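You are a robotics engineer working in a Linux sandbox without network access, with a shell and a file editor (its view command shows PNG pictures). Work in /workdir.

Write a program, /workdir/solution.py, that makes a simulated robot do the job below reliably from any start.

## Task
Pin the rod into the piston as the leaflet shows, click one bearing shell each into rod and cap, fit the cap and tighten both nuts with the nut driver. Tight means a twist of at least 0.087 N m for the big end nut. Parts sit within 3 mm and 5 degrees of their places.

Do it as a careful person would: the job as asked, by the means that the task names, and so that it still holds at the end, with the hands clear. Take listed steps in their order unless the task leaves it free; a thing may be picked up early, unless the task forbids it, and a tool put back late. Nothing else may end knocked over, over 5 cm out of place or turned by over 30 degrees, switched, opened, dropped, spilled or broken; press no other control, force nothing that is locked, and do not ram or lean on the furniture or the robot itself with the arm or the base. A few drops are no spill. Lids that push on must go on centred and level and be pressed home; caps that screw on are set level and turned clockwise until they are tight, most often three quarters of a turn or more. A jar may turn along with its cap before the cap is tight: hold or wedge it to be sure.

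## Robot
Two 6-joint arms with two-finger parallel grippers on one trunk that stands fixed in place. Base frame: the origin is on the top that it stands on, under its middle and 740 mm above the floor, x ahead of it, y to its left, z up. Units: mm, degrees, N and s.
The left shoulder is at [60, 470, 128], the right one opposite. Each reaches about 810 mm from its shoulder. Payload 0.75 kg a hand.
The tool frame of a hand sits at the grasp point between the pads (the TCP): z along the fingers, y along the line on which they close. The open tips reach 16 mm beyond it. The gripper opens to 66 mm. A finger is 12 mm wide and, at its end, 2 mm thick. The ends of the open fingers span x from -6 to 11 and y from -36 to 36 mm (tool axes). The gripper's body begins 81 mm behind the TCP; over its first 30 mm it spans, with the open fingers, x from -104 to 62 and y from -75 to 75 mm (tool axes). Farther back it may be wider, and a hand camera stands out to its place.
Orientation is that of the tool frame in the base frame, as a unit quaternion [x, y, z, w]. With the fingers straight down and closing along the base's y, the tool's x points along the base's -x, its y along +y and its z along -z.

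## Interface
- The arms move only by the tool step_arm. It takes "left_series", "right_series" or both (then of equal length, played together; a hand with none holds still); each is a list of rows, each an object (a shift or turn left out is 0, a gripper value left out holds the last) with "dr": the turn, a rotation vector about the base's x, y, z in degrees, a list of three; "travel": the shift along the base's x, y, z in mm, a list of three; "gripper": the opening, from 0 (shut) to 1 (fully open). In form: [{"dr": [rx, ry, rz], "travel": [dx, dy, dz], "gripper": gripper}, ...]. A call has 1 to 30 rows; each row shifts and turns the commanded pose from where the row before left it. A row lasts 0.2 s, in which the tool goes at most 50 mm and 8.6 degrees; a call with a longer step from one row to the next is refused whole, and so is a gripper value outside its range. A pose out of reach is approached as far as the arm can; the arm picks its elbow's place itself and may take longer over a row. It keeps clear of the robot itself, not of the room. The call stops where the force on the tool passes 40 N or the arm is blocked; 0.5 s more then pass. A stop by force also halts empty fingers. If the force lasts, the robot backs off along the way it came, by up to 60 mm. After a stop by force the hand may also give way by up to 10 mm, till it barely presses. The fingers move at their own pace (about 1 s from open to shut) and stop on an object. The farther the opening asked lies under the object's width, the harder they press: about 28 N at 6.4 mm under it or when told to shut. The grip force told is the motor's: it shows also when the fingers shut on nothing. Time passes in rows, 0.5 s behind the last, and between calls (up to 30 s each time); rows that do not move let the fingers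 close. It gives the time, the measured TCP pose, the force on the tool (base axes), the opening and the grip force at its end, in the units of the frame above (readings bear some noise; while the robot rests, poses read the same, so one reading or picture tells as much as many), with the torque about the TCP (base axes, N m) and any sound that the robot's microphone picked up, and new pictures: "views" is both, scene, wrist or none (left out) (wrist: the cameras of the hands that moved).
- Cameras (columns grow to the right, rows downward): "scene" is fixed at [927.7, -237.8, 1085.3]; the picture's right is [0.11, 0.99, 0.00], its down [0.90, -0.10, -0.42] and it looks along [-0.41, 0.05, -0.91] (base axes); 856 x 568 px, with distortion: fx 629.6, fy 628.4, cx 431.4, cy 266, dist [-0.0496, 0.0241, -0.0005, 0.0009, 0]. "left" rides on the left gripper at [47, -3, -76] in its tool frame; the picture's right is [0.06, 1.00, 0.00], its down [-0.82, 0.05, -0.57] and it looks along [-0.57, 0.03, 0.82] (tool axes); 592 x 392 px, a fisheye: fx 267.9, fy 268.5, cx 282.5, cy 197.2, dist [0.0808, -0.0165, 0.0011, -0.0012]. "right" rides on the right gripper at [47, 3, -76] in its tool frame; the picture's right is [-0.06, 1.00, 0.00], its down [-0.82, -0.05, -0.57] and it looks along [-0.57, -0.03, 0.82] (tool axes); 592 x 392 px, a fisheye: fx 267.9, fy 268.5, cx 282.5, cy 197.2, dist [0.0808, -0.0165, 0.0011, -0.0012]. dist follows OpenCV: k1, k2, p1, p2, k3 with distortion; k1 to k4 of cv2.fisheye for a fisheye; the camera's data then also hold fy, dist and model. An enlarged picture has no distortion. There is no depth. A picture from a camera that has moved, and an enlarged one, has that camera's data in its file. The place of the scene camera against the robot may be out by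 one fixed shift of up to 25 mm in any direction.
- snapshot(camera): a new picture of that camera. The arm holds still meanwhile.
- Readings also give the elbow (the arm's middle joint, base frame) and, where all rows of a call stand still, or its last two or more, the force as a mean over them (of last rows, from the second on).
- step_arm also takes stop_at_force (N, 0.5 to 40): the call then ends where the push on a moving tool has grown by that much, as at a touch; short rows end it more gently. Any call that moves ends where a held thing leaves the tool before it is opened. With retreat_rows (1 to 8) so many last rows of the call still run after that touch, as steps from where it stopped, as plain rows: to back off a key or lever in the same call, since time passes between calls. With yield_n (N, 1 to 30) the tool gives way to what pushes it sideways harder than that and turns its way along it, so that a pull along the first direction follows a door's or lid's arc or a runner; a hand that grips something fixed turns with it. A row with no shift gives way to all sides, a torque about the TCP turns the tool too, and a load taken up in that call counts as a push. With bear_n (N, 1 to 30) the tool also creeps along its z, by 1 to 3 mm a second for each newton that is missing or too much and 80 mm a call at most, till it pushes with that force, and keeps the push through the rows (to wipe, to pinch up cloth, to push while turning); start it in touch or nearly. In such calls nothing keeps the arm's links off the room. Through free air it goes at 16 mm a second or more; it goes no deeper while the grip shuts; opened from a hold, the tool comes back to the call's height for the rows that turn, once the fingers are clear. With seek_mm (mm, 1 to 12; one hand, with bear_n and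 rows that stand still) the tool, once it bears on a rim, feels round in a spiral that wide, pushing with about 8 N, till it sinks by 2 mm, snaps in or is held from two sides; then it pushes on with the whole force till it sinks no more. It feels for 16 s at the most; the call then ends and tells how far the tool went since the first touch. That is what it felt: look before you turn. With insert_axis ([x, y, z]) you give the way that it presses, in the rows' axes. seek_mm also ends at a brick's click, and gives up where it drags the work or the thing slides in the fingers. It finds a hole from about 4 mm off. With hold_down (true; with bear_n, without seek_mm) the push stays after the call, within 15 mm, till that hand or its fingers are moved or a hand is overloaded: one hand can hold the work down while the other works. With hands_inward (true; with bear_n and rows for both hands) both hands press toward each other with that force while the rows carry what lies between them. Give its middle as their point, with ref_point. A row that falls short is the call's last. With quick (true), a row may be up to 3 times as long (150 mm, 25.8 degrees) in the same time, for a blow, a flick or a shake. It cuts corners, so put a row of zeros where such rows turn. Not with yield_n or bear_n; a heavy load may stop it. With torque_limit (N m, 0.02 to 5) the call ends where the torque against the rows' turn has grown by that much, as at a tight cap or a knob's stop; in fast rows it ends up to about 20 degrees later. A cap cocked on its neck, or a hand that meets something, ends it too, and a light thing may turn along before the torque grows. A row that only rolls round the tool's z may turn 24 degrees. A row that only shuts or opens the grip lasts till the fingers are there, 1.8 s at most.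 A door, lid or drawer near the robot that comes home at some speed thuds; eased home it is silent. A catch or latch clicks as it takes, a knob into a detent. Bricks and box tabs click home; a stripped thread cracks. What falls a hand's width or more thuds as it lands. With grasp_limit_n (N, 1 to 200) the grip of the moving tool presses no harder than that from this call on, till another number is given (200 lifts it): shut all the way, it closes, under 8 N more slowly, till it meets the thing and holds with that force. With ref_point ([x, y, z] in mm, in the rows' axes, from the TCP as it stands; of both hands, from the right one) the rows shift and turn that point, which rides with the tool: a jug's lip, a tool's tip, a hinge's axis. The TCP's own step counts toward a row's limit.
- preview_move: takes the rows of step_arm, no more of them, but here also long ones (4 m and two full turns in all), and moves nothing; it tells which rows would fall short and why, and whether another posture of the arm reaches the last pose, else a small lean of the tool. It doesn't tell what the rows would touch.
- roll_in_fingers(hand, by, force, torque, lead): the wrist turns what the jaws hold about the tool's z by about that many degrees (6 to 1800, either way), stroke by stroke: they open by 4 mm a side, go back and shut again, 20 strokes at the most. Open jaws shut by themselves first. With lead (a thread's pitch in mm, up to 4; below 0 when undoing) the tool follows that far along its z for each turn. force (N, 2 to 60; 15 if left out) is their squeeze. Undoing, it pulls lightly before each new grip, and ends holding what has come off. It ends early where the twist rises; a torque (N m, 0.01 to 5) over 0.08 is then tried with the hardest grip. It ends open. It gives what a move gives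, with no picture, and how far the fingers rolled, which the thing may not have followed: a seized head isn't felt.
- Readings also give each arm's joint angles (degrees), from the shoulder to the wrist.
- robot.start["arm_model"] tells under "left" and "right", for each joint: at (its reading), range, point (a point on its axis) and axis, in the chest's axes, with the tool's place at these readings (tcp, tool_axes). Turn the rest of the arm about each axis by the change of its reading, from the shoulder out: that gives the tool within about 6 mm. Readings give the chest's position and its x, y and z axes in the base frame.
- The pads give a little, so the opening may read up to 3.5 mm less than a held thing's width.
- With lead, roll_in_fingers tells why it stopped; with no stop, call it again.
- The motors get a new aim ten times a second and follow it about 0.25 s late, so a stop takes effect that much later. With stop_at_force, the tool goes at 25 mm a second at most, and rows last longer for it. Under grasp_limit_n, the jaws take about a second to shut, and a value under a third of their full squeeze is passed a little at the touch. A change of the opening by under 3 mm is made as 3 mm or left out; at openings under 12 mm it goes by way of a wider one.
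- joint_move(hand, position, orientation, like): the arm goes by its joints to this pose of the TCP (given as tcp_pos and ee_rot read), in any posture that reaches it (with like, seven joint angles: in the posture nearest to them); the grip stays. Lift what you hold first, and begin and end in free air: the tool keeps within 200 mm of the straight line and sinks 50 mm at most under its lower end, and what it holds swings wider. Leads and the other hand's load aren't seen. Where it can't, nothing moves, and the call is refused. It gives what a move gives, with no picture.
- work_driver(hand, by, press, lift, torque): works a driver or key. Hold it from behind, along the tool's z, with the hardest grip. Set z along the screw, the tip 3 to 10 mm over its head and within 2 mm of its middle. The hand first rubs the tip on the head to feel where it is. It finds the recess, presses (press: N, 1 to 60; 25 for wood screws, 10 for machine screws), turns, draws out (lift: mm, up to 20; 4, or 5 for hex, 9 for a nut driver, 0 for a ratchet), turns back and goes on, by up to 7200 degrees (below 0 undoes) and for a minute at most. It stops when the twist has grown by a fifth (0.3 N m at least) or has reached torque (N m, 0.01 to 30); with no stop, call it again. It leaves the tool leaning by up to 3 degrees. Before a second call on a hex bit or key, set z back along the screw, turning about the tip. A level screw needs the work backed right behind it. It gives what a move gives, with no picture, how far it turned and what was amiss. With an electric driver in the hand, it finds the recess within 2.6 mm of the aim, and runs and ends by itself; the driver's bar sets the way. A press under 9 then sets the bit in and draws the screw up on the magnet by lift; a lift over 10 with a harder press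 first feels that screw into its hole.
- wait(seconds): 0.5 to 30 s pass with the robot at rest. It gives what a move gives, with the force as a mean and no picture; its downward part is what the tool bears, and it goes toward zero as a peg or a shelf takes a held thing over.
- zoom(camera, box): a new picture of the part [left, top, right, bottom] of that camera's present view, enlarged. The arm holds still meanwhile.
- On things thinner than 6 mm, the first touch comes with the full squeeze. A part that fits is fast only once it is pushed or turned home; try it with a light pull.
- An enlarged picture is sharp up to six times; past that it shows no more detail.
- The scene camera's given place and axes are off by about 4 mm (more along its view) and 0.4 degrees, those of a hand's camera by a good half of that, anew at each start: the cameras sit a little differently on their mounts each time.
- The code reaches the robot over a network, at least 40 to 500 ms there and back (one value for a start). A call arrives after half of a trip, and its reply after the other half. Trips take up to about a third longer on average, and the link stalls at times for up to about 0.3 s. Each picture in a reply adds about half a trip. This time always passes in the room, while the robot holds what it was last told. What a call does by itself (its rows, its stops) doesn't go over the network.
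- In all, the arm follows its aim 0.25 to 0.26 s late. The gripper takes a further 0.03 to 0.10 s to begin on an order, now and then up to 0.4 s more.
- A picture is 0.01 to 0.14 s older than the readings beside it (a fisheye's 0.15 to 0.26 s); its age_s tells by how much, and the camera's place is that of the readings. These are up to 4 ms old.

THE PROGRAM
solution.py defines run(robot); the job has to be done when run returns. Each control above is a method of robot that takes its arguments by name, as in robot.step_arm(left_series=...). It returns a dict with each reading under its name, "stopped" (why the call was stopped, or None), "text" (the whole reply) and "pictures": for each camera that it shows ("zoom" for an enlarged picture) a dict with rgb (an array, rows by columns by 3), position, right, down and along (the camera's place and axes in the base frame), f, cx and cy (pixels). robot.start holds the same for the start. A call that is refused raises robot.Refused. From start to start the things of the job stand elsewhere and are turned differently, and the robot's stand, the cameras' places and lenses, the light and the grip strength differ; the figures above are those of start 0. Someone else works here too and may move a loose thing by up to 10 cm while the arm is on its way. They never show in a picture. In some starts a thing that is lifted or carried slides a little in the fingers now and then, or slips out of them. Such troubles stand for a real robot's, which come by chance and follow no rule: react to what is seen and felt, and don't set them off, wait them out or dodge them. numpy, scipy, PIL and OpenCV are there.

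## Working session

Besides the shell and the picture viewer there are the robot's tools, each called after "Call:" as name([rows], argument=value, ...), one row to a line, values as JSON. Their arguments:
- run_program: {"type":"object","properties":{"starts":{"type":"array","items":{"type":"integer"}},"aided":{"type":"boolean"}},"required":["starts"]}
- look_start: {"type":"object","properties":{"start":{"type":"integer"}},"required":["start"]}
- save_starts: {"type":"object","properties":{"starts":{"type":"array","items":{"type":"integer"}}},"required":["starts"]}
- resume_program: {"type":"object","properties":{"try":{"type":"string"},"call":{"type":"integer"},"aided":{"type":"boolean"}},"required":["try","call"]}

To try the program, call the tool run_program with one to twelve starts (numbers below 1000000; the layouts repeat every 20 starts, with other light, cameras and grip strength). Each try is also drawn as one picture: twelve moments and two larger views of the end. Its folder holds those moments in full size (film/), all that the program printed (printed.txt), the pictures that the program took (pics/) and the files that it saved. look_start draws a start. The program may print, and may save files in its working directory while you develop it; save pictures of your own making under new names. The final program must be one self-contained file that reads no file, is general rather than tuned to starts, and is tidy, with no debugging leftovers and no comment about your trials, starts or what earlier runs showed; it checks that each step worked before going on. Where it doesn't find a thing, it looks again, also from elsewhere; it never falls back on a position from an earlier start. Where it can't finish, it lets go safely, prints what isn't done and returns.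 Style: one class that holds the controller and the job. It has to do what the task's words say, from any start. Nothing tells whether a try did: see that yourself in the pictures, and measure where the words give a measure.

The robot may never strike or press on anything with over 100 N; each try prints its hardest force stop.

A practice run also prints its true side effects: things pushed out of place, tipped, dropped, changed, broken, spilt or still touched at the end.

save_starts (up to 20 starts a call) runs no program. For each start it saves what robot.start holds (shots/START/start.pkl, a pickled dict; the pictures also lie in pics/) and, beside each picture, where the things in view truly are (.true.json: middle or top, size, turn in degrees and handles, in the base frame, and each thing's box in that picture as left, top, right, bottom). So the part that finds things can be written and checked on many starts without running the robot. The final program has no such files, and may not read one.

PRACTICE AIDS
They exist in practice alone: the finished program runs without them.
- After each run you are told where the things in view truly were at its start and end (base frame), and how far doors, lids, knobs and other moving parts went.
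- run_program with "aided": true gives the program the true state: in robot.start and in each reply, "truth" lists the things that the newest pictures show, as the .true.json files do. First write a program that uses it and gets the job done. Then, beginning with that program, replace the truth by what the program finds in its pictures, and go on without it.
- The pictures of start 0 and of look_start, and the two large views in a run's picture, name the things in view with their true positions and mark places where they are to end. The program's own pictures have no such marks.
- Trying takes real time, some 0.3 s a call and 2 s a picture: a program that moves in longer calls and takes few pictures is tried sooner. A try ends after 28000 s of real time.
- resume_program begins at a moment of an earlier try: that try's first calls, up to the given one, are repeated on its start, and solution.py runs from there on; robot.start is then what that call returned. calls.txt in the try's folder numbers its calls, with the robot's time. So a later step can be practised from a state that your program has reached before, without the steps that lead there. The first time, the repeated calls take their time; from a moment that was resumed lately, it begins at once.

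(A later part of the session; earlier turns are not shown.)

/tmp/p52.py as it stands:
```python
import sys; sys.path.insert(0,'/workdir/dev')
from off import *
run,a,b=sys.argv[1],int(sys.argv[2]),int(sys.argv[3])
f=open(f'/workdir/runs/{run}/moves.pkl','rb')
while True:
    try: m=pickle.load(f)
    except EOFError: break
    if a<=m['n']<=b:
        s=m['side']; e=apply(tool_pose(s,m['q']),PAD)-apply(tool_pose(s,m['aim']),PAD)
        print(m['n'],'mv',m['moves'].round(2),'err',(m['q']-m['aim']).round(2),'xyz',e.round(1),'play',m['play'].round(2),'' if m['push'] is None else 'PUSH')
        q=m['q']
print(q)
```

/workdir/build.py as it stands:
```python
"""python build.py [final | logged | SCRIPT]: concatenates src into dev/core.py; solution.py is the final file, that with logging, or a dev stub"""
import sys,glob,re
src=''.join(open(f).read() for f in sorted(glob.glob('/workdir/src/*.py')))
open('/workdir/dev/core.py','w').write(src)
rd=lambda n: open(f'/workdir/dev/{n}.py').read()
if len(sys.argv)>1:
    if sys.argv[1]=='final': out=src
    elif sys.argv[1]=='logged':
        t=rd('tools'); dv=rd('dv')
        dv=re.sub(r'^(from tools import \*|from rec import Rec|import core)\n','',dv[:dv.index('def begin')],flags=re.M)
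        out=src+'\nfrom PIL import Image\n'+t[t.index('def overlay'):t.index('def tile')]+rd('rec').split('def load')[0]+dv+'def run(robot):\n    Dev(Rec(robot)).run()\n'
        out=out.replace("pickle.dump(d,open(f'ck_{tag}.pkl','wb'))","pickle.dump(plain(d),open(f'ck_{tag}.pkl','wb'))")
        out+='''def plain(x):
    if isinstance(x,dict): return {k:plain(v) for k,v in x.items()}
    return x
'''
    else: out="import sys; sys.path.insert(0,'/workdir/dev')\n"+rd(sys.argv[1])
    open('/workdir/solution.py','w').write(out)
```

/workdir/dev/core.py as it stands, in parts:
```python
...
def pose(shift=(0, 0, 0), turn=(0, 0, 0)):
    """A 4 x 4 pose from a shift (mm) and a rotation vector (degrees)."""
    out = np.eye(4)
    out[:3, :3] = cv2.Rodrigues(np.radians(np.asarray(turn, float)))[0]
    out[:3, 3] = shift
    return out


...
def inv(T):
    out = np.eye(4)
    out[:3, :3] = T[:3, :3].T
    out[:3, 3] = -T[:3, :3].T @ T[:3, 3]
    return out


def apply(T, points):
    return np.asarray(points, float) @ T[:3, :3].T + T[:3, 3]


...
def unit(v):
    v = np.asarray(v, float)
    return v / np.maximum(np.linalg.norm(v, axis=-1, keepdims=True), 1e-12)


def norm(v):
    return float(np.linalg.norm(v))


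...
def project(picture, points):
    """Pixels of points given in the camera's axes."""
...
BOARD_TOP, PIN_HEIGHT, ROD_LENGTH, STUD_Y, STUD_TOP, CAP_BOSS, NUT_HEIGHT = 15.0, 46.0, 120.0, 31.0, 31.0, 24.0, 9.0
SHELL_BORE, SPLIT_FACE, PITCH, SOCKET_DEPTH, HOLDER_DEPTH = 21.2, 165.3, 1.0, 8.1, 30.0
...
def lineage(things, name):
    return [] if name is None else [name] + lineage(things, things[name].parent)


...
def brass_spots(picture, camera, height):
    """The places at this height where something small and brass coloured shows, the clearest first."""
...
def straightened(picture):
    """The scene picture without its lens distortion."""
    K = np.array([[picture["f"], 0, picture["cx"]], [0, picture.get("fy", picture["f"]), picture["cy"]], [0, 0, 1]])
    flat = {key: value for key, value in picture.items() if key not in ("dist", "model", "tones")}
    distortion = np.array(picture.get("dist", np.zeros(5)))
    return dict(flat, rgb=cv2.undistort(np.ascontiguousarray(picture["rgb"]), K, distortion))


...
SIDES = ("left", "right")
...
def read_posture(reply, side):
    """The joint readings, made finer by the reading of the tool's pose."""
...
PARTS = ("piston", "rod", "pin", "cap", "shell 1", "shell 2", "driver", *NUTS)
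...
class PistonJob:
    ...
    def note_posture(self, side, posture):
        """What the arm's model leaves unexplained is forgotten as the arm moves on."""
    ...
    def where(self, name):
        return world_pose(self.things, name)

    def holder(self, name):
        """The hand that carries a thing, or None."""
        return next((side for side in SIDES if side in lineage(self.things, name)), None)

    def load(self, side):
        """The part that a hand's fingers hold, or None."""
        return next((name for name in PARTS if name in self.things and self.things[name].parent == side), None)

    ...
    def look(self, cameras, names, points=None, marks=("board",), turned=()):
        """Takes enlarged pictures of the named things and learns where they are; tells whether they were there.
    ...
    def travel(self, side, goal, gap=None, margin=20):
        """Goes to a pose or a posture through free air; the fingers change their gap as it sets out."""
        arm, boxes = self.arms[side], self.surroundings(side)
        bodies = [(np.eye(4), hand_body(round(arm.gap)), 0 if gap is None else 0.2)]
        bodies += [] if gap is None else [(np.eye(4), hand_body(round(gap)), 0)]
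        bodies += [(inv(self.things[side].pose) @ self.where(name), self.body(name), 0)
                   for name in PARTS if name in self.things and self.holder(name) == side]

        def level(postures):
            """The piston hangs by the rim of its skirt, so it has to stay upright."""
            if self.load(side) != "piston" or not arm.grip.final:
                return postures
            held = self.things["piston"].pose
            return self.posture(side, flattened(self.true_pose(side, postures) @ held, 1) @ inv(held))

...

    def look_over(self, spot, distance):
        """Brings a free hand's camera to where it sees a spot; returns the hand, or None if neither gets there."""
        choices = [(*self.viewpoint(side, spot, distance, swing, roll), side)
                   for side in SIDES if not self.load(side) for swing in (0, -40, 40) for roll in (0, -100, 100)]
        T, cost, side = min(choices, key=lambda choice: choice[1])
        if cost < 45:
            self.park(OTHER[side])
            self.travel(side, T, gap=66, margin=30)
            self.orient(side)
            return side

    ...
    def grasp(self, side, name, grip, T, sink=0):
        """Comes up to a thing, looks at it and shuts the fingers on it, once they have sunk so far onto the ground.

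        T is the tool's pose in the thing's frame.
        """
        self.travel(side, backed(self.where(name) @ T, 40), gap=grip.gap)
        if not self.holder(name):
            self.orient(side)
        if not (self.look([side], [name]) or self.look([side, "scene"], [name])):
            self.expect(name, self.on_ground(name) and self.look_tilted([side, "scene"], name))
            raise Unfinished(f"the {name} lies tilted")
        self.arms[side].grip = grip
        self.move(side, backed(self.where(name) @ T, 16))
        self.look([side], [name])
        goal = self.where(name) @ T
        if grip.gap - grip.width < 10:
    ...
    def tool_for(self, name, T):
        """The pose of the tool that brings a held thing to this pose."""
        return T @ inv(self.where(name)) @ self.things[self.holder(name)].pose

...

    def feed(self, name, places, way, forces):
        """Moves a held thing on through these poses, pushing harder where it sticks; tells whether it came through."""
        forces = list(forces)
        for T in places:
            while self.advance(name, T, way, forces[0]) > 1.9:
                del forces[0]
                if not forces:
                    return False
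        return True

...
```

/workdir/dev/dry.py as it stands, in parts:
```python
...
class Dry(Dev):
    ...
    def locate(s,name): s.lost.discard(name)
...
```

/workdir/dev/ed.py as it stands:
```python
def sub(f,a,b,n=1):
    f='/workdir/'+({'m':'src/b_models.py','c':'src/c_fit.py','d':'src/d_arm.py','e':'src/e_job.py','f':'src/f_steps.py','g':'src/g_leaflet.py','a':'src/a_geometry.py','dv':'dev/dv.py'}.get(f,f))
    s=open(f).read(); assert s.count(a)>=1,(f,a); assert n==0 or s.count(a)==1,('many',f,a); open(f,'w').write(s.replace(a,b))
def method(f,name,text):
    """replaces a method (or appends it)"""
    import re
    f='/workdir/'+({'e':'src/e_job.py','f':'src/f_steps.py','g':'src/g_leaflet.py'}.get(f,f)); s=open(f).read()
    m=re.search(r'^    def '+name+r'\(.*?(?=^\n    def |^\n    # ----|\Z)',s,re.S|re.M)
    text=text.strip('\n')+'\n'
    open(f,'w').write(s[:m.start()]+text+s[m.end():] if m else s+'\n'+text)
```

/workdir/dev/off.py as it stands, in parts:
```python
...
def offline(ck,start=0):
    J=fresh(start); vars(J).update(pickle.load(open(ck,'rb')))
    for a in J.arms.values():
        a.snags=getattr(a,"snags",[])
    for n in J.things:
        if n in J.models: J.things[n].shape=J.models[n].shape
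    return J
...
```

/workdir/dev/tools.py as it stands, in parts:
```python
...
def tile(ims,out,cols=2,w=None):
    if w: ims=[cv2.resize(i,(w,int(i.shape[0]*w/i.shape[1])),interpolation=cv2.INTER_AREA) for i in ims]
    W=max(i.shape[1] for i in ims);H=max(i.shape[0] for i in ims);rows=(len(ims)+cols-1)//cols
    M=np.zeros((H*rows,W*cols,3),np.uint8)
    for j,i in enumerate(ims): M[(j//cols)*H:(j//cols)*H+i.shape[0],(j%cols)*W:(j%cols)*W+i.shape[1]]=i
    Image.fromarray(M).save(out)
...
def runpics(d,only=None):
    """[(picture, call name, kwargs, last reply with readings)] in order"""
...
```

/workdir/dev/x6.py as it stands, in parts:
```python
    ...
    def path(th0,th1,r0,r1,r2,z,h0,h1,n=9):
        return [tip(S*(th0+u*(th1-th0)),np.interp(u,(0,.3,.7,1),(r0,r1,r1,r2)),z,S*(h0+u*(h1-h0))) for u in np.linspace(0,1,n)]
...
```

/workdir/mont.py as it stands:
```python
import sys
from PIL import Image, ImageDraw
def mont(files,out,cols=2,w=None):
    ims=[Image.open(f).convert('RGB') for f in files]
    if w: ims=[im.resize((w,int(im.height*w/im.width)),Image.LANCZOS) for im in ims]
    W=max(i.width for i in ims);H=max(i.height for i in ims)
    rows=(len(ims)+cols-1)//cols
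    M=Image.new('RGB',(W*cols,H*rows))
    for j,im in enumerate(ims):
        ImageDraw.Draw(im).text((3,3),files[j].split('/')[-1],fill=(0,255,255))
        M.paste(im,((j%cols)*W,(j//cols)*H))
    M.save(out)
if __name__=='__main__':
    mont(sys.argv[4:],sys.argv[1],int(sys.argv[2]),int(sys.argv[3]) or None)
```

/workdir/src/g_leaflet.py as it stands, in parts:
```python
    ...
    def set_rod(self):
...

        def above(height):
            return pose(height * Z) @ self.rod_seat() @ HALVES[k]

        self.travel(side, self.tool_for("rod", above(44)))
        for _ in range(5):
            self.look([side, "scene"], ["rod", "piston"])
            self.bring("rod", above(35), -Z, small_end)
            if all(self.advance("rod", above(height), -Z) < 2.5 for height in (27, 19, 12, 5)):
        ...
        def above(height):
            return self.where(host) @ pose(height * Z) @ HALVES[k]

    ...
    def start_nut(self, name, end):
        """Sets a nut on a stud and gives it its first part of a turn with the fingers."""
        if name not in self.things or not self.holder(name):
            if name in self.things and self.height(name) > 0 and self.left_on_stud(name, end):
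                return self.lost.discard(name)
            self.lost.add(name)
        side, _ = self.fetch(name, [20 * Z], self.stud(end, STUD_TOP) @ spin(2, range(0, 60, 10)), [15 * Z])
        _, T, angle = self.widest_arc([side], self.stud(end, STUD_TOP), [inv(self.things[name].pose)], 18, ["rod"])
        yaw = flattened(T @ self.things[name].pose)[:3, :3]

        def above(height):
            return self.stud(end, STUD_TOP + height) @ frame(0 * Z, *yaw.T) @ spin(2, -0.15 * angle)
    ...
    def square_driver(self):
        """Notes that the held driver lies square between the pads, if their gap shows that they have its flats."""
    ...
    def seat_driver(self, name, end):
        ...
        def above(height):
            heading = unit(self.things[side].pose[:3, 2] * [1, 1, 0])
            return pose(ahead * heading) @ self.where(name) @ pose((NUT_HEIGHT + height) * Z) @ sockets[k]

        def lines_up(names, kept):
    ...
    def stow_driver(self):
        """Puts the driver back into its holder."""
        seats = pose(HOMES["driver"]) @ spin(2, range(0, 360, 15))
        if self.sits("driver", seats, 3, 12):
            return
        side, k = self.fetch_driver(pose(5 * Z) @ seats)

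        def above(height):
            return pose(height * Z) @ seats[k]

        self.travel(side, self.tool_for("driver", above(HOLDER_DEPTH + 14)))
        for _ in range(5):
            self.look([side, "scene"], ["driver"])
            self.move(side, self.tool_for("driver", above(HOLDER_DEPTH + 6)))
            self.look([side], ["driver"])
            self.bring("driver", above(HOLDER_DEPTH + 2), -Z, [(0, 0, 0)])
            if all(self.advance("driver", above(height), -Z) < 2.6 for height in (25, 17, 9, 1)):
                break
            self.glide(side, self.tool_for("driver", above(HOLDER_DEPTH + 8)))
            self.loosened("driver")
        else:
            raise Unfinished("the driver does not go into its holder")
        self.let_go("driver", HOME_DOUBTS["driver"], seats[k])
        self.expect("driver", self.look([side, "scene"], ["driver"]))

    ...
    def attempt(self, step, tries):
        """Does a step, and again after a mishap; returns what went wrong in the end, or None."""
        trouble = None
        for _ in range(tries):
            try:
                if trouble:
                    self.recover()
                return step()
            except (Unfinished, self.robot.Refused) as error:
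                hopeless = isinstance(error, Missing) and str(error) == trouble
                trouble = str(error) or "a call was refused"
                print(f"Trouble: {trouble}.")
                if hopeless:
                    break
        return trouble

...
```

```bash
cd /workdir; sed -n '/=== STEP 12/,$p' runs/069_start69/log.txt | grep -v "offset" | cut -c1-190 | head -90
```

```text
[1092 t1687] === STEP 12 putting the driver back
[1092 t1687] choose driver rh 9.1 30.5 tilt 114 head 19 x [-0.38 -0.16  0.91] at [ -5. -36. 238.] 1.9s
[1094 t1701] travel right tilt 115 head 19 x [-0.39 -0.16  0.91] at [-40. -47. 222.] 0.5s
[1096 t1702] look right ok piston:0.62/25 board:0.89/188 0.0s
[1098 t1704] look right ok driver:0.67/156 0.3s
[1101 t1706] look right ok driver:0.78/184 0.0s
[1108 t1714] settle right 1.01 in 7
[1109 t1715] fingers right 0 -> 29.6 force 28.9
[1110 t1716] advance driver to [  0.52 -32.3  194.9 ] short 0.9 off [-0.62  0.01 -0.93 -0.03  0.03 -0.04]
[1111 t1717] advance driver to [  0.52 -32.3  201.4 ] short -0.9 off [ 0.08 -0.26  0.92 -0.12  0.02  0.09]
[1112 t1718] advance driver to [  0.52 -32.3  207.9 ] short -0.4 off [-0.57 -0.14  0.39 -0.16  0.09 -0.01]
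[1114 t1719] look right ok driver:0.77/178 0.1s
[1114 t1719]       driver [ 0.5  -0.28  0.59 -0.63 -0.5  -0.26]
[1117 t1735] travel right tilt 76 head 124 x [-0.16  0.18  0.97] at [-220.  110.  197.] 0.4s
[1119 t1742] travel left tilt 52 head -131 x [ 0.83 -0.19 -0.53] at [-205.  148.  233.] 0.0s
[1121 t1743] look left ok driver:0.75/155 0.3s
[1121 t1743]       driver [-0.38  0.71 -0.88  0.32  0.05  0.2 ]
[1124 t1746] look left ok driver:0.72/150 0.2s
[1133 t1759] settle left 1.15 in 9
[1134 t1760] fingers left 0 -> 30.0 force 29.5
[1136 t1763] fingers right 44 -> 44.0 force 0.0
[1138 t1770] travel right tilt 10 head 42 x [-0.92 -0.36 -0.17] at [-253. -334.  337.] 0.1s
[1140 t1771] look left ok driver:0.68/171 0.2s
[1140 t1771]       driver [ 0.98  0.14  0.01  0.12 -0.23 -0.1 ]
[1140 t1771] choose driver ld 2.1 30.5 tilt 52 head -131 x [ 0.83 -0.18 -0.52] at [-226.  124.  210.] 0.1s
[1141 t1777] travel left tilt 55 head -75 x [-0.15  0.56 -0.82] at [ 18. 284. 122.] 0.0s
[1144 t1778] look left scene ok driver:0.69/281 board:0.94/655 0.9s
[1147 t1782] look left ok driver:0.76/188 board:0.94/399 0.2s
[1149 t1784] settle left 0.49 in 2
[1150 t1785] advance driver to [ 20. 280.  40.] short 4.8 off [-1.35 -0.26  4.84  0.02  0.44  0.1 ]
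[1154 t1787] look left scene ok driver:0.74/295 board:0.95/635 0.9s
[1154 t1787]       driver [ 0.2  -0.16 -0.12 -0.49 -1.3   0.3 ]
[1157 t1791] look left ok driver:0.77/191 board:0.94/422 0.0s
[1167 t1801] settle left 0.55 in 10
[1168 t1802] advance driver to [ 20. 280.  40.] short 4.8 off [-1.39  0.16  4.78  0.18  0.43  0.35]
[1172 t1804] look left scene ok driver:0.74/292 board:0.95/650 0.9s
[1175 t1808] look left ok driver:0.83/203 board:0.94/426 0.0s
[1177 t1810] settle left 0.31 in 2
[1178 t1811] advance driver to [ 20. 280.  40.] short 4.6 off [-1.64 -0.14  4.65  0.34  0.55  0.3 ]
[1182 t1813] look left scene ok driver:0.77/297 board:0.96/650 0.1s
[1182 t1813]       driver [ 0.8   0.24  0.11  0.26 -0.87  0.07]
[1185 t1816] look left ok driver:0.80/194 board:0.92/423 0.0s
[1189 t1820] settle left 0.39 in 4
[1190 t1821] advance driver to [ 20. 280.  40.] short 4.7 off [-0.8   0.14  4.69  0.1   0.45  0.14]
[1194 t1823] look left scene ok driver:0.76/296 board:0.95/671 0.2s
[1197 t1826] look left ok driver:0.80/195 board:0.94/422 0.0s
[1201 t1830] settle left 0.44 in 4
[1202 t1831] advance driver to [ 20. 280.  40.] short 4.5 off [-1.43 -0.28  4.52  0.39  0.53  0.35]
[1203 t1832] TROUBLE Unfinished('the driver does not go into its holder') stow_driver:2730 < logged:2910
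[1207 t1834] look scene ok board:0.93/1441 0.0s
[1207 t1834] follow_board [ 0.   -0.29  0.   -0.   -0.    0.03]
[1208 t1834] choose driver ld 1.6 30.5 tilt 58 head -75 x [-0.13  0.52 -0.84] at [ 19. 286. 119.] 0.1s
[1209 t1837] travel left tilt 57 head -74 x [-0.14  0.52 -0.84] at [ 19. 285. 124.] 0.0s
[1212 t1838] look left scene ok driver:0.76/297 board:0.95/685 0.1s
[1212 t1838]       driver [ 0.93  0.23  0.13  0.25 -0.83  0.04]
[1215 t1841] look left ok driver:0.78/188 board:0.93/442 0.0s
[1219 t1845] settle left 0.50 in 4
[1220 t1846] advance driver to [ 20. 280.  40.] short 4.8 off [-1.45 -1.25  4.8  -0.25  0.4   0.25]
[1224 t1848] look left scene ok driver:0.75/302 board:0.95/673 0.8s
[1227 t1852] look left ok driver:0.78/191 board:0.93/427 0.0s
[1229 t1854] settle left 0.22 in 2
[1230 t1855] advance driver to [ 20. 280.  40.] short 5.0 off [-1.41 -1.16  5.04 -0.5   0.34 -0.11]
[1234 t1857] look left scene ok driver:0.76/298 board:0.95/655 0.1s
[1237 t1860] look left ok driver:0.76/184 board:0.91/423 0.0s
[1239 t1862] settle left 0.34 in 2
[1240 t1863] advance driver to [ 20. 280.  40.] short 4.7 off [-0.97 -0.08  4.73  0.24  0.48  0.27]
[1244 t1865] look left scene ok driver:0.75/295 board:0.95/674 0.3s
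[1247 t1868] look left ok driver:0.81/194 board:0.94/434 0.0s
[1249 t1871] settle left 0.49 in 2
[1250 t1872] advance driver to [ 20. 280.  40.] short 4.7 off [-1.74 -0.3   4.74  0.01  0.54  0.24]
[1254 t1874] look left scene ok driver:0.73/289 board:0.95/678 0.8s
[1257 t1878] look left ok driver:0.78/186 board:0.93/436 0.0s
[1259 t1880] settle left 0.34 in 2
[1260 t1881] advance driver to [ 20. 280.  40.] short 4.8 off [-1.61 -0.52  4.84 -0.04  0.63  0.17]
[1261 t1882] TROUBLE Unfinished('the driver does not go into its holder') stow_driver:2730 < logged:2910
[1265 t1883] look scene ok board:0.93/1439 0.0s
[1265 t1883] follow_board [-0.02 -0.25  0.   -0.   -0.    0.02]
[1266 t1883] choose driver ld 1.7 30.5 tilt 58 head -75 x [-0.12  0.51 -0.85] at [ 19. 285. 119.] 0.1s
[1267 t1886] travel left tilt 58 head -75 x [-0.13  0.51 -0.85] at [ 19. 285. 122.] 0.0s
[1270 t1887] look left scene ok driver:0.71/285 board:0.96/694 0.8s
[1273 t1891] look left ok driver:0.78/191 board:0.93/431 0.0s
[1275 t1893] settle left 0.41 in 2
[1276 t1894] advance driver to [ 20. 280.  40.] short 5.1 off [-1.94 -0.76  5.13 -0.2   0.58  0.08]
[1280 t1896] look left scene ok driver:0.76/307 board:0.96/657 0.1s
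[1283 t1899] look left ok driver:0.76/189 board:0.92/421 0.0s
[1287 t1904] settle left 0.13 in 4
[1288 t1904] advance driver to [ 20. 280.  40.] short 5.1 off [-2.01 -0.14  5.09 -0.2   0.68 -0.07]
[1292 t1907] look left scene ok driver:0.73/295 board:0.95/661 0.8s
[1295 t1910] look left ok driver:0.76/182 board:0.92/437 0.1s
[1297 t1913] settle left 0.23 in 2
```

```bash
cd /workdir; cat > /tmp/p56.py <<'E'
import sys; sys.path.insert(0,'/workdir/dev')
from off import *
run='/workdir/runs/069_start71'
J=offline(run+'/ck_s8.pkl')
L=load(run)
ns={n for n,name,kw,r,dt in L if name=='snapshot' and kw['camera']=='left'}
ims=[]
for p,name,kw,last in runpics(run,ns):
    J.note_posture('left',read_posture(last,'left')); cam=J.where('left camera')
    loc=apply(inv(cam),np.array([150,235,5.]))
    px=project(p,loc)[0]
    S=[(round(float(s),2),pl[:2].round()) for s,pl in brass_spots(p,cam,5)][:4]
    print(p['call'],'dist %.0f'%norm(loc),px.round(),S)
    if 0<px[0]<592 and 0<px[1]<392 and loc[2]>0: ims.append(p['rgb'])
tile(ims[-6:],'/workdir/pics/m.png',3)
E
python /tmp/p56.py; python mont.py pics/n.png 2 900 runs/069_start69/look_1157_left.jpg runs/069_start69/look_1154_scene.jpg runs/069_start69/look_1283_left.jpg runs/069_start69/look_1280_scene.jpg; for r in runs/06[789]_*; do echo -n "$r: "; sed -n '/=== STEP 12/,$p' $r/log.txt | grep "advance driver to \[ 20. 280.  40.\]" | sed 's/.*short \([-0-9.]*\) off \[ *\([-0-9.]*\) *\([-0-9.]*\).*/\1(\2,\3)/' | tr '\n' ' ' | cut -c1-150; echo; done
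```

```text
6 dist 435 [447.  90.] []
9 dist 399 [438.  26.] []
12 dist 385 [476. 143.] []
15 dist 362 [488.  74.] []
33 dist 358 [587. 120.] []
67 dist 258 [649.  60.] [(0.98, array([ 34., 166.])), (0.88, array([ 36., 156.]))]
407 dist 285 [ 16. 259.] []
470 dist 286 [194. 196.] [(0.4, array([144., 222.])), (0.37, array([ 28., 198.]))]
475 dist 212 [315. -61.] []
507 dist 185 [684.  -9.] [(1.1, array([-50.,  63.])), (0.97, array([-48.,  74.]))]
runs/067_start40: 5.4(-0.86,-0.57) -0.3(-0.41,-0.5) 

runs/067_start42: 
runs/067_start44: -0.0(0.79,0.72) 

runs/067_start46: -0.4(0.13,0.63) 

runs/067_start49: 0.0(-0.58,0.04) 

runs/067_start51: 5.4(-0.22,1.54) -1.0(0.25,-0.53) 

runs/067_start63: -0.3(-0.32,0.17) 

runs/067_start72: 5.1(-0.63,-0.7) 4.9(-0.39,-0.58) 0.7(-0.42,-0.14) 

runs/068_start53: -0.5(0.35,-0.47) 

runs/068_start58: 
runs/068_start59: 
runs/068_start60: 
runs/068_start61: 5.4(-0.82,-0.64) -0.9(0.31,0.23) 

runs/068_start62: 4.7(-0.58,0.86) 0.2(-0.07,-0.21) 

runs/068_start67: 
runs/068_start70: 
runs/069_start64: 5.4(1.59,-0.38) 5.2(2.17,0.88) 5.1(2.15,0.32) 0.5(-0.14,-0.06) 

runs/069_start66: -0.5(-0.22,-0.19) 

runs/069_start68: 0.3(-0.6,0.32) 

runs/069_start69: 4.8(-1.35,-0.26) 4.8(-1.39,0.16) 4.6(-1.64,-0.14) 4.7(-0.8,0.14) 4.5(-1.43,-0.28) 4.8(-1.45,-1.25) 5.0(-1.41,-1.16) 4.7(-0.97,-0.08) 4.7(-1.74,-0.3) 4

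runs/069_start71: 
runs/069_start73: 5.5(2.17,0.39) 4.9(1.5,0.58) 0.3(0.2,0.86) 

runs/069_start74: 5.2(1.65,-0.81) -0.9(-0.26,-0.2) 

runs/069_start75: 5.5(-1.13,0.24) 5.4(-1.7,0.72) -0.5(0.57,-0.71) 
```

View /workdir/pics/n.png

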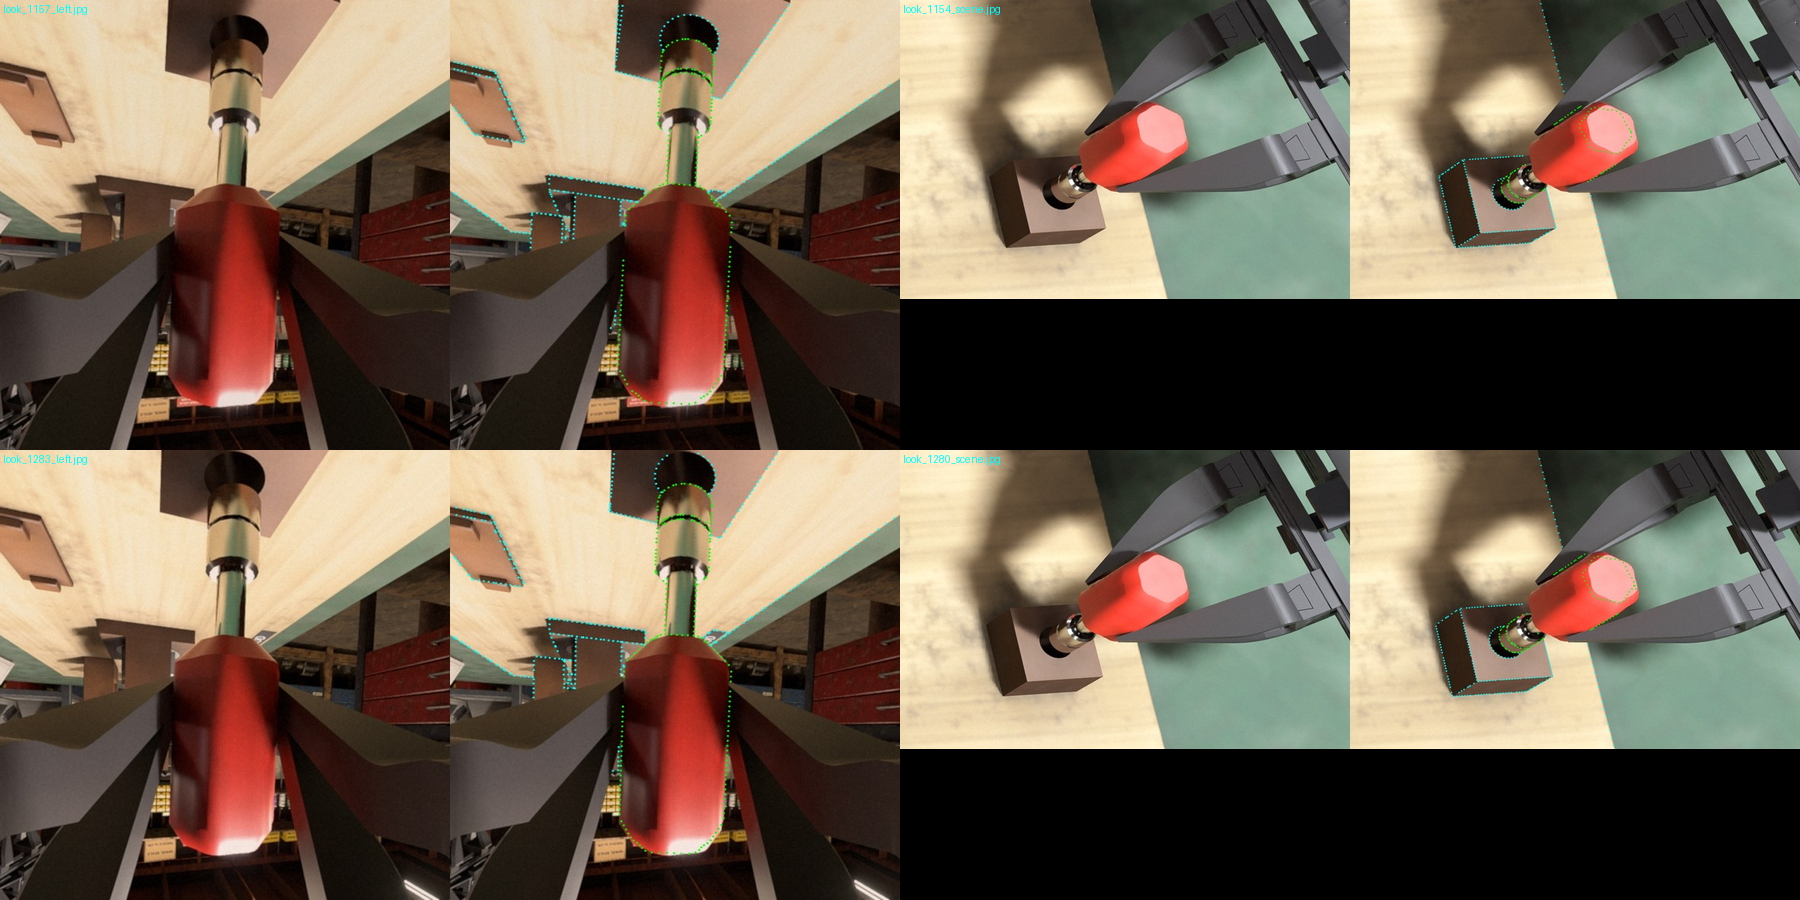

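```bash
cd /workdir; grep -n "HOLDER_DEPTH\|driver" src/b_models.py; grep -n "280" src/b_models.py; cat /tmp/p51.py | head -30; python /tmp/p51.py 2>&1 | tail -24 | cut -c1-200
```

```text
5:# the wrist pin away from the robot and y along the board towards the nut driver.
8:SHELL_BORE, SPLIT_FACE, PITCH, SOCKET_DEPTH, HOLDER_DEPTH = 21.2, 165.3, 1.0, 8.1, 30.0
10:         "shell 1": (60, -270, 46.1), "shell 2": (-40, -270, 46.1), "driver": (20, 280, BOARD_TOP)}
12:    "piston": (3.4, 33), "rod": (4.0, -52), "pin": (0.8, 0), "cap": (1.6, -14), "driver": (0.6, 55)}
71:               at("driver", block(-20, 20, -20, 20, 15, 45), marking(arc(8.65), 2, 45, 1))]
78:             shifted((-20, 20, -20, 20, 0, 45), *HOMES["driver"][:2])]
150:def driver_model():
173:    "driver": [(pose((0, 55, 13.8), 90 * X), 360)],
10:         "shell 1": (60, -270, 46.1), "shell 2": (-40, -270, 46.1), "driver": (20, 280, BOARD_TOP)}
import glob,re,sys
for f in sorted(glob.glob('/workdir/runs/06[4-9]_start*/log.txt')):
    L=open(f).read().split('\n'); on=False
    for l in L:
        if '=== STEP' in l: on='tightening' in l; step=l.split()[4]; out=[]; gap=tr=None; done=False
        if not on or done: continue
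        if 'fingers' in l and ' 0 ->' in l: gap=l.split()[6]
        if ' travel ' in l: tr=' '.join(l.split()[3:8])+' y'+re.search(r'at \[\s*(\S+)\s+(\S+)',l).group(2)
        if ' settle ' in l: st=l.split()[4]+'/'+l.split()[6]; T=tr
        if 'advance driver' in l: out.append(f"{st}:{l.split('short ')[1].split()[0]}"); st=''
        if 'TROUBLE' in l: out.append('TROUBLE')
        if ' arc ' in l or 'to be found' in l: print(f.split('/')[3],step,gap,T,' '.join(out)); done=True
067_start72 10 27.1 left tilt 52 head -17 y34. TROUBLE 0.67/1:0.7 :1.0 :1.0 :0.5 1.09/10:-0.3 :1.3
067_start72 11 30.6 left tilt 62 head -27 y-32. 0.27/7:3.4 0.77/10:3.3 1.71/10:4.8 0.59/10:4.5 6.33/10:3.8 27.30/10:-33.9 TROUBLE :5.9 0.38/8:4.8 0.71/10:3.7 0.27/2:3.8 0.31/10:3.7 0.71/10:5.0 0.29/2:
068_start53 10 26.8 left tilt 55 head -17 y34. 0.22/8:-0.2 :1.3
068_start53 11 26.8 left tilt 57 head -63 y-25. 0.29/6:5.5 0.35/2:4.4 0.34/2:0.7 :1.0
068_start60 10 26.9 left tilt 57 head -15 y30. 0.30/8:5.2 0.37/6:0.4 :0.8
068_start60 11 26.9 left tilt 57 head -69 y-24. 0.21/8:0.4 :1.2
068_start61 10 26.9 left tilt 55 head -17 y27. 0.20/8:0.7 :1.1
068_start61 11 26.9 left tilt 55 head -63 y-24. 0.59/10:4.2 0.05/3:0.7 :1.0
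068_start62 10 26.9 left tilt 56 head -16 y34. 0.24/6:0.8 :1.1
068_start62 11 26.9 left tilt 66 head -67 y-22. 0.51/10:3.1 0.40/8:1.3 :3.3
069_start64 10 26.7 left tilt 57 head -20 y34. 0.58/1:1.6 :0.5 :1.8 :0.5 0.08/6:3.1 0.15/6:1.7 :1.5
069_start64 11 26.7 left tilt 62 head -64 y-24. 0.70/1:4.4 :9.2 :9.5 :9.6 :9.3 :5.8 :5.4 :5.4 :3.8 :1.3 TROUBLE :2.4 :1.0 0.32/6:4.5 0.16/2:3.1 1.30/10:5.1 0.39/10:5.2 0.42/6:3.9 :1.0
069_start66 10 26.6 left tilt 57 head -16 y34. 0.27/1:2.2 :0.2 :0.6 :0.9 0.07/8:3.7 0.41/10:0.2 :1.3
069_start66 11 27.0 left tilt 67 head -67 y-22. 0.49/1:0.5 :-0.1 :0.3 0.50/10:0.2 :1.4
069_start68 10 26.8 left tilt 57 head -21 y31. 0.66/1:1.2 :0.5 :-0.3 :0.0 0.37/4:5.1 0.07/4:1.8 :1.1
069_start68 11 26.8 left tilt 55 head -39 y-26. 0.65/1:4.0 :7.8 :5.1 :4.8 :0.2 :-1.0 1.71/10:5.2 0.39/6:5.2 0.63/10:4.6 0.47/8:0.3 :1.4
069_start69 10 27.0 left tilt 62 head -63 y39. 0.29/5:1.3 :0.3 :0.2 :-0.1 0.64/10:5.1 1.71/10:9.2 0.37/10:2.4 :1.5
069_start69 11 26.6 right tilt 65 head 67 y-32. 0.49/5:4.2 :-0.6 :0.3 0.27/8:0.5 :1.4
069_start73 10 26.9 left tilt 57 head -17 y35. 0.42/1:1.3 :0.7 :0.7 :0.7 0.43/8:5.3 0.34/8:2.6 0.36/6:3.5 0.14/10:4.5 0.26/4:2.3 :0.9
069_start73 11 26.9 left tilt 61 head -62 y-24. 0.19/1:1.0 :1.1 :2.3 0.34/6:-1.4 :1.8
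069_start74 10 26.9 left tilt 56 head -21 y36. 0.39/1:1.2 :-0.0 :0.3 :-0.2 0.22/8:5.2 0.18/2:0.1 :1.4
069_start74 11 26.9 left tilt 57 head -63 y-25. 0.15/1:1.6 :1.9 :1.3 0.28/8:0.4 :2.1
069_start75 10 26.9 left tilt 57 head -21 y30. 0.69/3:1.9 :0.2 :1.0 :-0.2 0.38/4:1.5 :1.6
069_start75 11 26.9 left tilt 67 head -72 y-24. 0.68/1:0.4 :-1.0 :-0.9 0.38/4:1.5 :1.2
```

```bash
cd /workdir/dev; python - <<'E'
from ed import *
sub('e','''        return next((side for side in SIDES if side in lineage(self.things, name)), None)''',
'''        return next((side for side in SIDES if name in self.things and side in lineage(self.things, name)), None)''')
sub('g','''        if name not in self.things or not self.holder(name):
''','''        if not self.holder(name):
''')
sub('e','''for name in PARTS if name in self.things and self.holder(name) == side]''','''for name in PARTS if self.holder(name) == side]''')
sub('g','''except (Unfinished, self.robot.Refused) as error:''','''except (Unfinished, self.robot.Refused, LookupError, ValueError) as error:''')
sub('f','''    def feed(self, name''','''    def level_shift(self, side, ahead, across=0):
        """A level shift, told by the way that a hand's fingers point."""
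        heading = unit(self.things[side].pose[:3, 2] * [1, 1, 0])
        return pose(ahead * heading + across * np.cross(Z, heading))

    def feed(self, name''')
sub('g','''            heading = unit(self.things[side].pose[:3, 2] * [1, 1, 0])
            return pose(ahead * heading) @ self.where(name) @ pose((NUT_HEIGHT + height) * Z) @ sockets[k]
''','''            return self.level_shift(side, ahead) @ self.where(name) @ pose((NUT_HEIGHT + height) * Z) @ sockets[k]
''')
sub('g','''        """Puts the driver back into its holder."""''','''        """Puts the driver back into its holder; where it misses the hole, it feels for it on all sides."""''')
sub('g','''        def above(height):
            return pose(height * Z) @ seats[k]

        self.travel(side, self.tool_for("driver", above(HOLDER_DEPTH + 14)))
        for _ in range(5):
            self.look([side, "scene"], ["driver"])
''','''        def above(height):
            return self.level_shift(side, *feeler) @ pose(height * Z) @ seats[k]

        self.travel(side, self.tool_for("driver", pose((HOLDER_DEPTH + 14) * Z) @ seats[k]))
        for feeler in ((0, 0), (0, 0), (1.1, 0), (-1.1, 0), (0, 1.1), (0, -1.1), (0, 0)):
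            self.look([side, "scene"], ["driver"], turned=() if self.square_driver() else ["driver"])
''')
E
cd ..; python build.py; grep -n "def stow_driver" -A28 src/g_leaflet.py; awk '/^\[(30[5-9]|31[0-9]|32[0-9]) /' runs/069_start66/log.txt | cut -c1-200;  awk '/^\[(88[0-9]|89[0-9]|90[0-9]|91[0-9]) /' runs/069_start64/log.txt | cut -c1-200; python /tmp/p52.py 069_start66 305 315 | cut -c1-200
```

```text
372:    def stow_driver(self):
373-        """Puts the driver back into its holder; where it misses the hole, it feels for it on all sides."""
374-        seats = pose(HOMES["driver"]) @ spin(2, range(0, 360, 15))
375-        if self.sits("driver", seats, 3, 12):
376-            return
377-        side, k = self.fetch_driver(pose(5 * Z) @ seats)
378-
379-        def above(height):
380-            return self.level_shift(side, *feeler) @ pose(height * Z) @ seats[k]
381-
382-        self.travel(side, self.tool_for("driver", pose((HOLDER_DEPTH + 14) * Z) @ seats[k]))
383-        for feeler in ((0, 0), (0, 0), (1.1, 0), (-1.1, 0), (0, 1.1), (0, -1.1), (0, 0)):
384-            self.look([side, "scene"], ["driver"], turned=() if self.square_driver() else ["driver"])
385-            self.move(side, self.tool_for("driver", above(HOLDER_DEPTH + 6)))
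386-            self.look([side], ["driver"])
387-            self.bring("driver", above(HOLDER_DEPTH + 2), -Z, [(0, 0, 0)])
388-            if all(self.advance("driver", above(height), -Z) < 2.6 for height in (25, 17, 9, 1)):
389-                break
390-            self.glide(side, self.tool_for("driver", above(HOLDER_DEPTH + 8)))
391-            self.loosened("driver")
392-        else:
393-            raise Unfinished("the driver does not go into its holder")
394-        self.let_go("driver", HOME_DOUBTS["driver"], seats[k])
395-        self.expect("driver", self.look([side, "scene"], ["driver"]))
396-
397-    # ------------------------------------------------------------ the whole job
398-
399-    def prepare(self):
400-        """Finds the board, the leaflet and the nuts, and learns how the arms and their cameras are off."""
[306 t384] look right ok board:0.80/359 piston:0.90/9 shell 2:0.95/37 shell 1:0.81/55 0.1s
[306 t384]       right [-0.94  0.3  -0.07  0.16  0.04 -0.01]
[308 t385] look right ok board:0.86/306 shell 2:0.61/79 0.5s
[308 t385]       shell 2 [ 0.   -0.11  0.16  7.94 -0.05  0.1 ]
[311 t388] look right ok board:0.68/241 shell 2:0.70/57 0.5s
[314 t392] TROUBLE Unfinished('the right hand is held back') settle:1720 < settle:2884 < grasp:1877 < fetch:2128 < lay_shell:2479
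[318 t395] fingers right 30 -> 29.6 force 0.1
[320 t402] travel right tilt 10 head 25 x [-0.88 -0.45 -0.17] at [-251. -384.  336.] 0.0s
[322 t402] look scene ok board:0.93/1207 0.0s
[322 t402] follow_board [ 0.1  -0.07 -0.   -0.   -0.    0.01]
[323 t402] choose shell 2 rh 7.1 20.4 tilt 8 head 89 x [-0.    0.99  0.14] at [ -40. -296.   53.] 1.1s
[324 t410] travel right tilt 8 head 90 x [-0.    0.99  0.13] at [ -39. -301.   92.] 0.0s
[326 t411] look right ok board:0.89/154 shell 2:0.90/94 shell 1:0.77/88 0.0s
[326 t411]       right [-0.9   0.23  0.54 -0.07 -0.18 -0.03]
[328 t412] look right ok board:0.64/18 shell 2:0.77/203 0.0s
[880 t1433] checkpoint s11
[880 t1433] === STEP 11 tightening the nut 2
[880 t1433] choose driver ld 4.3 30.5 tilt 56 head -26 x [-0.51  0.24 -0.83] at [ -4.  35. 248.] 0.2s
[881 t1438] travel left tilt 56 head -27 x [-0.51  0.24 -0.83] at [-34.  49. 271.] 0.1s
[883 t1439] look left ok board:0.92/97 0.0s
[885 t1441] look left ok driver:0.87/222 board:0.96/22 0.1s
[885 t1441]       driver [-0.    0.03  0.03  0.08 -0.    0.69]
[888 t1444] look left ok driver:0.79/197 board:0.96/52 0.0s
[889 t1446] settle left 0.70 in 1
[890 t1448] fingers left 0 -> 27.3 force 33.5
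[891 t1449] advance driver to [  0.16  32.13 194.76] short 4.4 off [ 2.38 -0.4  -4.32  0.1  -0.75  0.38]
[892 t1450] advance driver to [  0.16  32.13 201.26] short 9.2 off [ 4.18 -0.43 -9.15  0.29 -1.45  0.3 ]
[893 t1451] advance driver to [  2.36  32.13 201.26] short 9.5 off [ 2.56  1.72 -9.47 -0.01 -1.13 -0.09]
[894 t1452] advance driver to [ -2.04  32.13 201.26] short 9.6 off [ 0.18 -0.2  -9.64  0.   -0.87  0.26]
[895 t1453] advance driver to [  0.16  34.33 201.26] short 9.3 off [ 1.67  2.32 -9.3  -0.13 -0.97 -0.15]
[896 t1454] advance driver to [  0.16  29.93 201.26] short 5.8 off [ 1.49 -1.34 -5.75 -0.02 -0.79  0.07]
[897 t1456] advance driver to [  0.16  32.13 201.26] short 5.4 off [ 0.46  0.88 -5.41 -0.   -0.7   0.14]
[898 t1457] advance driver to [  2.36  34.33 201.26] short 5.4 off [ 1.55  3.4  -5.49 -0.18 -0.72  0.03]
[899 t1458] advance driver to [ -2.04  29.93 201.26] short 3.8 off [-0.31 -1.49 -3.78 -0.43 -0.4   0.13]
[900 t1459] advance driver to [  0.16  32.13 207.76] short 1.3 off [ 0.71  0.61 -1.29 -0.28 -0.34 -0.07]
[902 t1460] look left FAIL driver:0.44/97 board:0.83/24 0.4s
[902 t1460]       driver [-2.09 -1.31  0.91 -1.46  1.42  0.38]
[904 t1460] look scene ok board:0.94/1077 0.0s
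[904 t1460] follow_board [ 0.26 -0.28 -0.    0.    0.    0.01]
[905 t1460] rediscover driver True [-4.04 -1.53 -8.49 -1.34  4.85  0.46] 1.2s
[905 t1460]    offset driver [-4.04 -1.54 -8.51 -1.34  4.84  0.45]
[905 t1460] look left ok driver:0.87/186 board:0.00/0 0.1s
[905 t1460] TROUBLE Unfinished('there is no free way for the left arm') check:1227 < travel:1777 < travel:2900 < seat_driver:2650 < tighten:2672
[908 t1468] advance driver to [  4.07  32.82 207.26] short 2.4 off [ 0.16  0.03 -2.37  0.    0.05  0.01]
[909 t1469] advance driver to [  4.13  32.77 209.88] short 1.0 off [-0.17  0.08 -0.98 -0.03  0.08 -0.09]
[911 t1469] look scene ok board:0.94/1094 0.0s
[911 t1469] follow_board [-0. -0. -0.  0.  0. -0.]
[912 t1469] choose driver lh 15.9 30.5 tilt 56 head -26 x [-0.51  0.22 -0.83] at [ -3.  36. 277.] 45.8s
[913 t1504] travel left tilt 51 head -41 x [-0.8  -0.23 -0.56] at [-100.   45.  281.] 0.0s
[915 t1511] travel right tilt 98 head 75 x [ 0.09 -0.16  0.98] at [-114.   -9.  259.] 0.0s
[917 t1513] look right ok driver:0.80/189 board:0.98/139 0.1s
[917 t1513]       driver [-0.16 -0.17 -0.34  0.18  0.69 -0.32]
309 mv [ 2.13  5.74 -1.27  7.06  3.76 -4.8 ] err [-0.41 -0.36 -0.26 -0.22  0.26  0.5 ] xyz [ 1.8 -3.3  3.8] play [ 0.07  0.12 -0.07 -0.03 -0.01  0.03] 
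312 mv [ 1.02  0.35  0.39  0.5  -0.74 -0.69] err [-1.   -0.28 -0.26  0.47  0.5   0.64] xyz [ 5.  -7.7  5.6] play [ 0.06  0.12 -0.07 -0.03 -0.01  0.02] 
313 mv [ 0.63  0.12  0.01 -1.23 -0.2  -0.19] err [-0.63 -0.17  0.03  1.05  0.1  -0.1 ] xyz [ 4.9 -4.5  4.1] play [ 0.06  0.12 -0.07 -0.03 -0.01  0.02] 
314 mv [ 1.    0.32  0.22 -0.28 -0.4  -0.35] err [-0.97 -0.34 -0.27  0.09  0.41  0.28] xyz [ 4.2 -7.6  4.9] play [ 0.06  0.12 -0.07 -0.03 -0.01  0.02] 
[  -2.45   45.46   92.01   83.53   86.86 -135.97]
```

```bash
cd /workdir/dev; python - <<'E'
from ed import *
sub('g','''            self.look([side, "scene"], ["driver"], turned=() if self.square_driver() else ["driver"])
''','''            self.look([side, "scene"], ["driver"], turned=() if self.square_driver() else ["driver"])
            k = np.argmax(seats[:, :3, 0] @ self.where("driver")[:3, 0])
''')
E
cd ..; python build.py; cat dev/dry.py | head -70; cat > /tmp/p57.py <<'E'
import sys; sys.path.insert(0,'/workdir/dev')
from off import *
run='/workdir/runs/069_start71'
J=offline(run+'/ck_s9.pkl'); J.overlays=False
P={p['call']:(p,last) for p,name,kw,last in runpics(run,{470,n0} if (n0:=[n for n,name,kw,r,dt in load(run) if name=='snapshot' and kw['camera']=='scene'][-1]) else None)}
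J.park=lambda side:None
def look_over(spot,d):
    print('look_over',np.round(spot),d); J.note_posture('left',read_posture(P[470][1],'left')); return 'left'
J.look_over=look_over
def view(camera,points=None):
    p=straightened(P[n0][0]) if camera=='scene' else P[470][0]
    return Record(picture=p,carrier=camera+' camera',mount=np.eye(4))
J.view=view
J.lost.add('nut 2'); print('nut 2' in J.things, J.holder('nut 2'))
try: J.locate('nut 2')
except Unfinished as e: print(repr(e))
E
timeout 120 python /tmp/p57.py | head -20
```

```text
"""kinematic dry run of the whole job"""
from off import *
import json,sys
class Dry(Dev):
    quiet=True
    def log(s,*a):
        l=' '.join(map(str,a)); s.lines.append(l)
        if not s.quiet: print(l,flush=True)
    def at(s,side,q):
        if joint_room(q,JOINT_ENDS)<0: s.log('WARN range',side,q)
        s.note_posture(side,np.array(q)); return dict(stopped=None)
    def follow(s,side,corners,step,gaps={},**o):
        c=np.array([s.arms[side].posture,*corners]); s.length+=np.linalg.norm(np.diff(c,axis=0)*LEVERS,axis=1).sum()
        if np.abs(np.diff(c,axis=0)).max()>40: s.log('WARN jump')
        if gaps.get(0) is not None: s.arms[side].gap=gaps[0]
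        return s.at(side,corners[-1])
    def move(s,side,goal,push=None): return s.at(side,s.posture(side,goal))
    def play(s,side,commands,*a,**o): return s.at(side,commands[-1]+sag(commands[-1]))
    def bear(s,*a,**o): pass
    def pause(s): pass
    def orient(s,side): pass
    def follow_board(s): pass
    def find_leaflet(s,v): pass
    def view(s,*a): pass
    def look(s,*a,**o): return True
    def save(s,t): pass
    def locate(s,name): s.lost.discard(name)
    def prepare(s): pass
    def fingers(s,side,gap):
        a=s.arms[side]; a.gap=a.grip.width-1.5 if gap==0 and a.grip else gap; return a.gap
    def settle(s,side,goal,*a,**o): s.move(side,goal); return 0
    def press_shell(s,name,host): super().press_shell(name,host); s.clicked=True
    def stroke(s,*a): return 30
    def look_at_stud(s,cameras,end,names,*a):
        if names==['driver'] and s.things['driver'].parent=='rod' and s.height('driver')<24.85:
            s.things['driver'].pose=s.things['driver'].pose@screwed(-min(40,(24.85-s.height('driver'))*360))
        return True
    def offset(s,*a): return PistonJob.offset(s,*a)
    def rod_offset(s): return PistonJob.rod_offset(s)
    def advance(s,*a,**o): return PistonJob.advance(s,*a,**o)
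def dry(k,quiet=True):
    J=layout(k); J.__class__=Dry; del J.log; J.lines=[]; J.length=0; J.quiet=quiet
    tr=json.load(open(glob.glob(f'/workdir/shots/{k}/pics/*scene.true.json')[0]))['things']
    P=[(apply(inv(BOARD[k]),t['centre']),t['yaw']) for t in tr if t['name']=='big end nut']
    yaw=turn_of(BOARD[k])[2]
    for (p,y),n in zip(P,NUTS): J.put(n,pose((*p[:2],ground_at(p)),(0,0,y-yaw)),spread(1,1))
    return J
if __name__=='__main__':
    a,b=map(int,sys.argv[1].split('-')); import io,contextlib
    for k in (map(int,sys.argv[2].split(',')) if len(sys.argv)>2 else range(20)):
        J=dry(k,len(sys.argv)<4); t=time.time()
        if a>1: J.things['piston'].pose=spin(2,180)
        if a>2: J.things['rod'].pose=pose(166*Z)
        if a>4: J.put('pin',pose(46*Z),spread(1,1),'piston')
        if a>5: J.put('shell 2',np.eye(4),spread(1,1),'rod')
        if a>6: J.put('shell 1',np.eye(4),spread(1,1),'cap')
        if a>7: J.put('cap',spin(0,180),spread(1,1),'rod')
        J.done=a; J.stop_at=b+1
        with contextlib.redirect_stdout(io.StringIO() if J.quiet else sys.stdout): J.run()
        print(k,'done' if J.done>b else f'FAILED {J.done}',f'{time.time()-t:.0f}s len {J.length/1000:.1f}',' | '.join(' '.join(l.split()[1:l.split().index(next(w for w in l.split()[1:] if '.' in w))+1]) for l in J.lines if l.startswith('choose')),*{l[:110] for l in J.lines if l.startswith(('WARN','TROUBLE'))},flush=True)  File "/tmp/p57.py", line 5
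    P={p['call']:(p,last) for p,name,kw,last in runpics(run,{470,n0} if (n0:=[n for n,name,kw,r,dt in load(run) if name=='snapshot' and kw['camera']=='scene'][-1]) else None)}
                                                                         ^^^^^^^^^^^^^^^^^^^^^^^^^^^^^^^^^^^^^^^^^^^^^^^^^^^^^^^^^^^^^^^^^^^^^^^^^^^^^^^^^^^^^^^^^
SyntaxError: assignment expression cannot be used in a comprehension iterable expression
```

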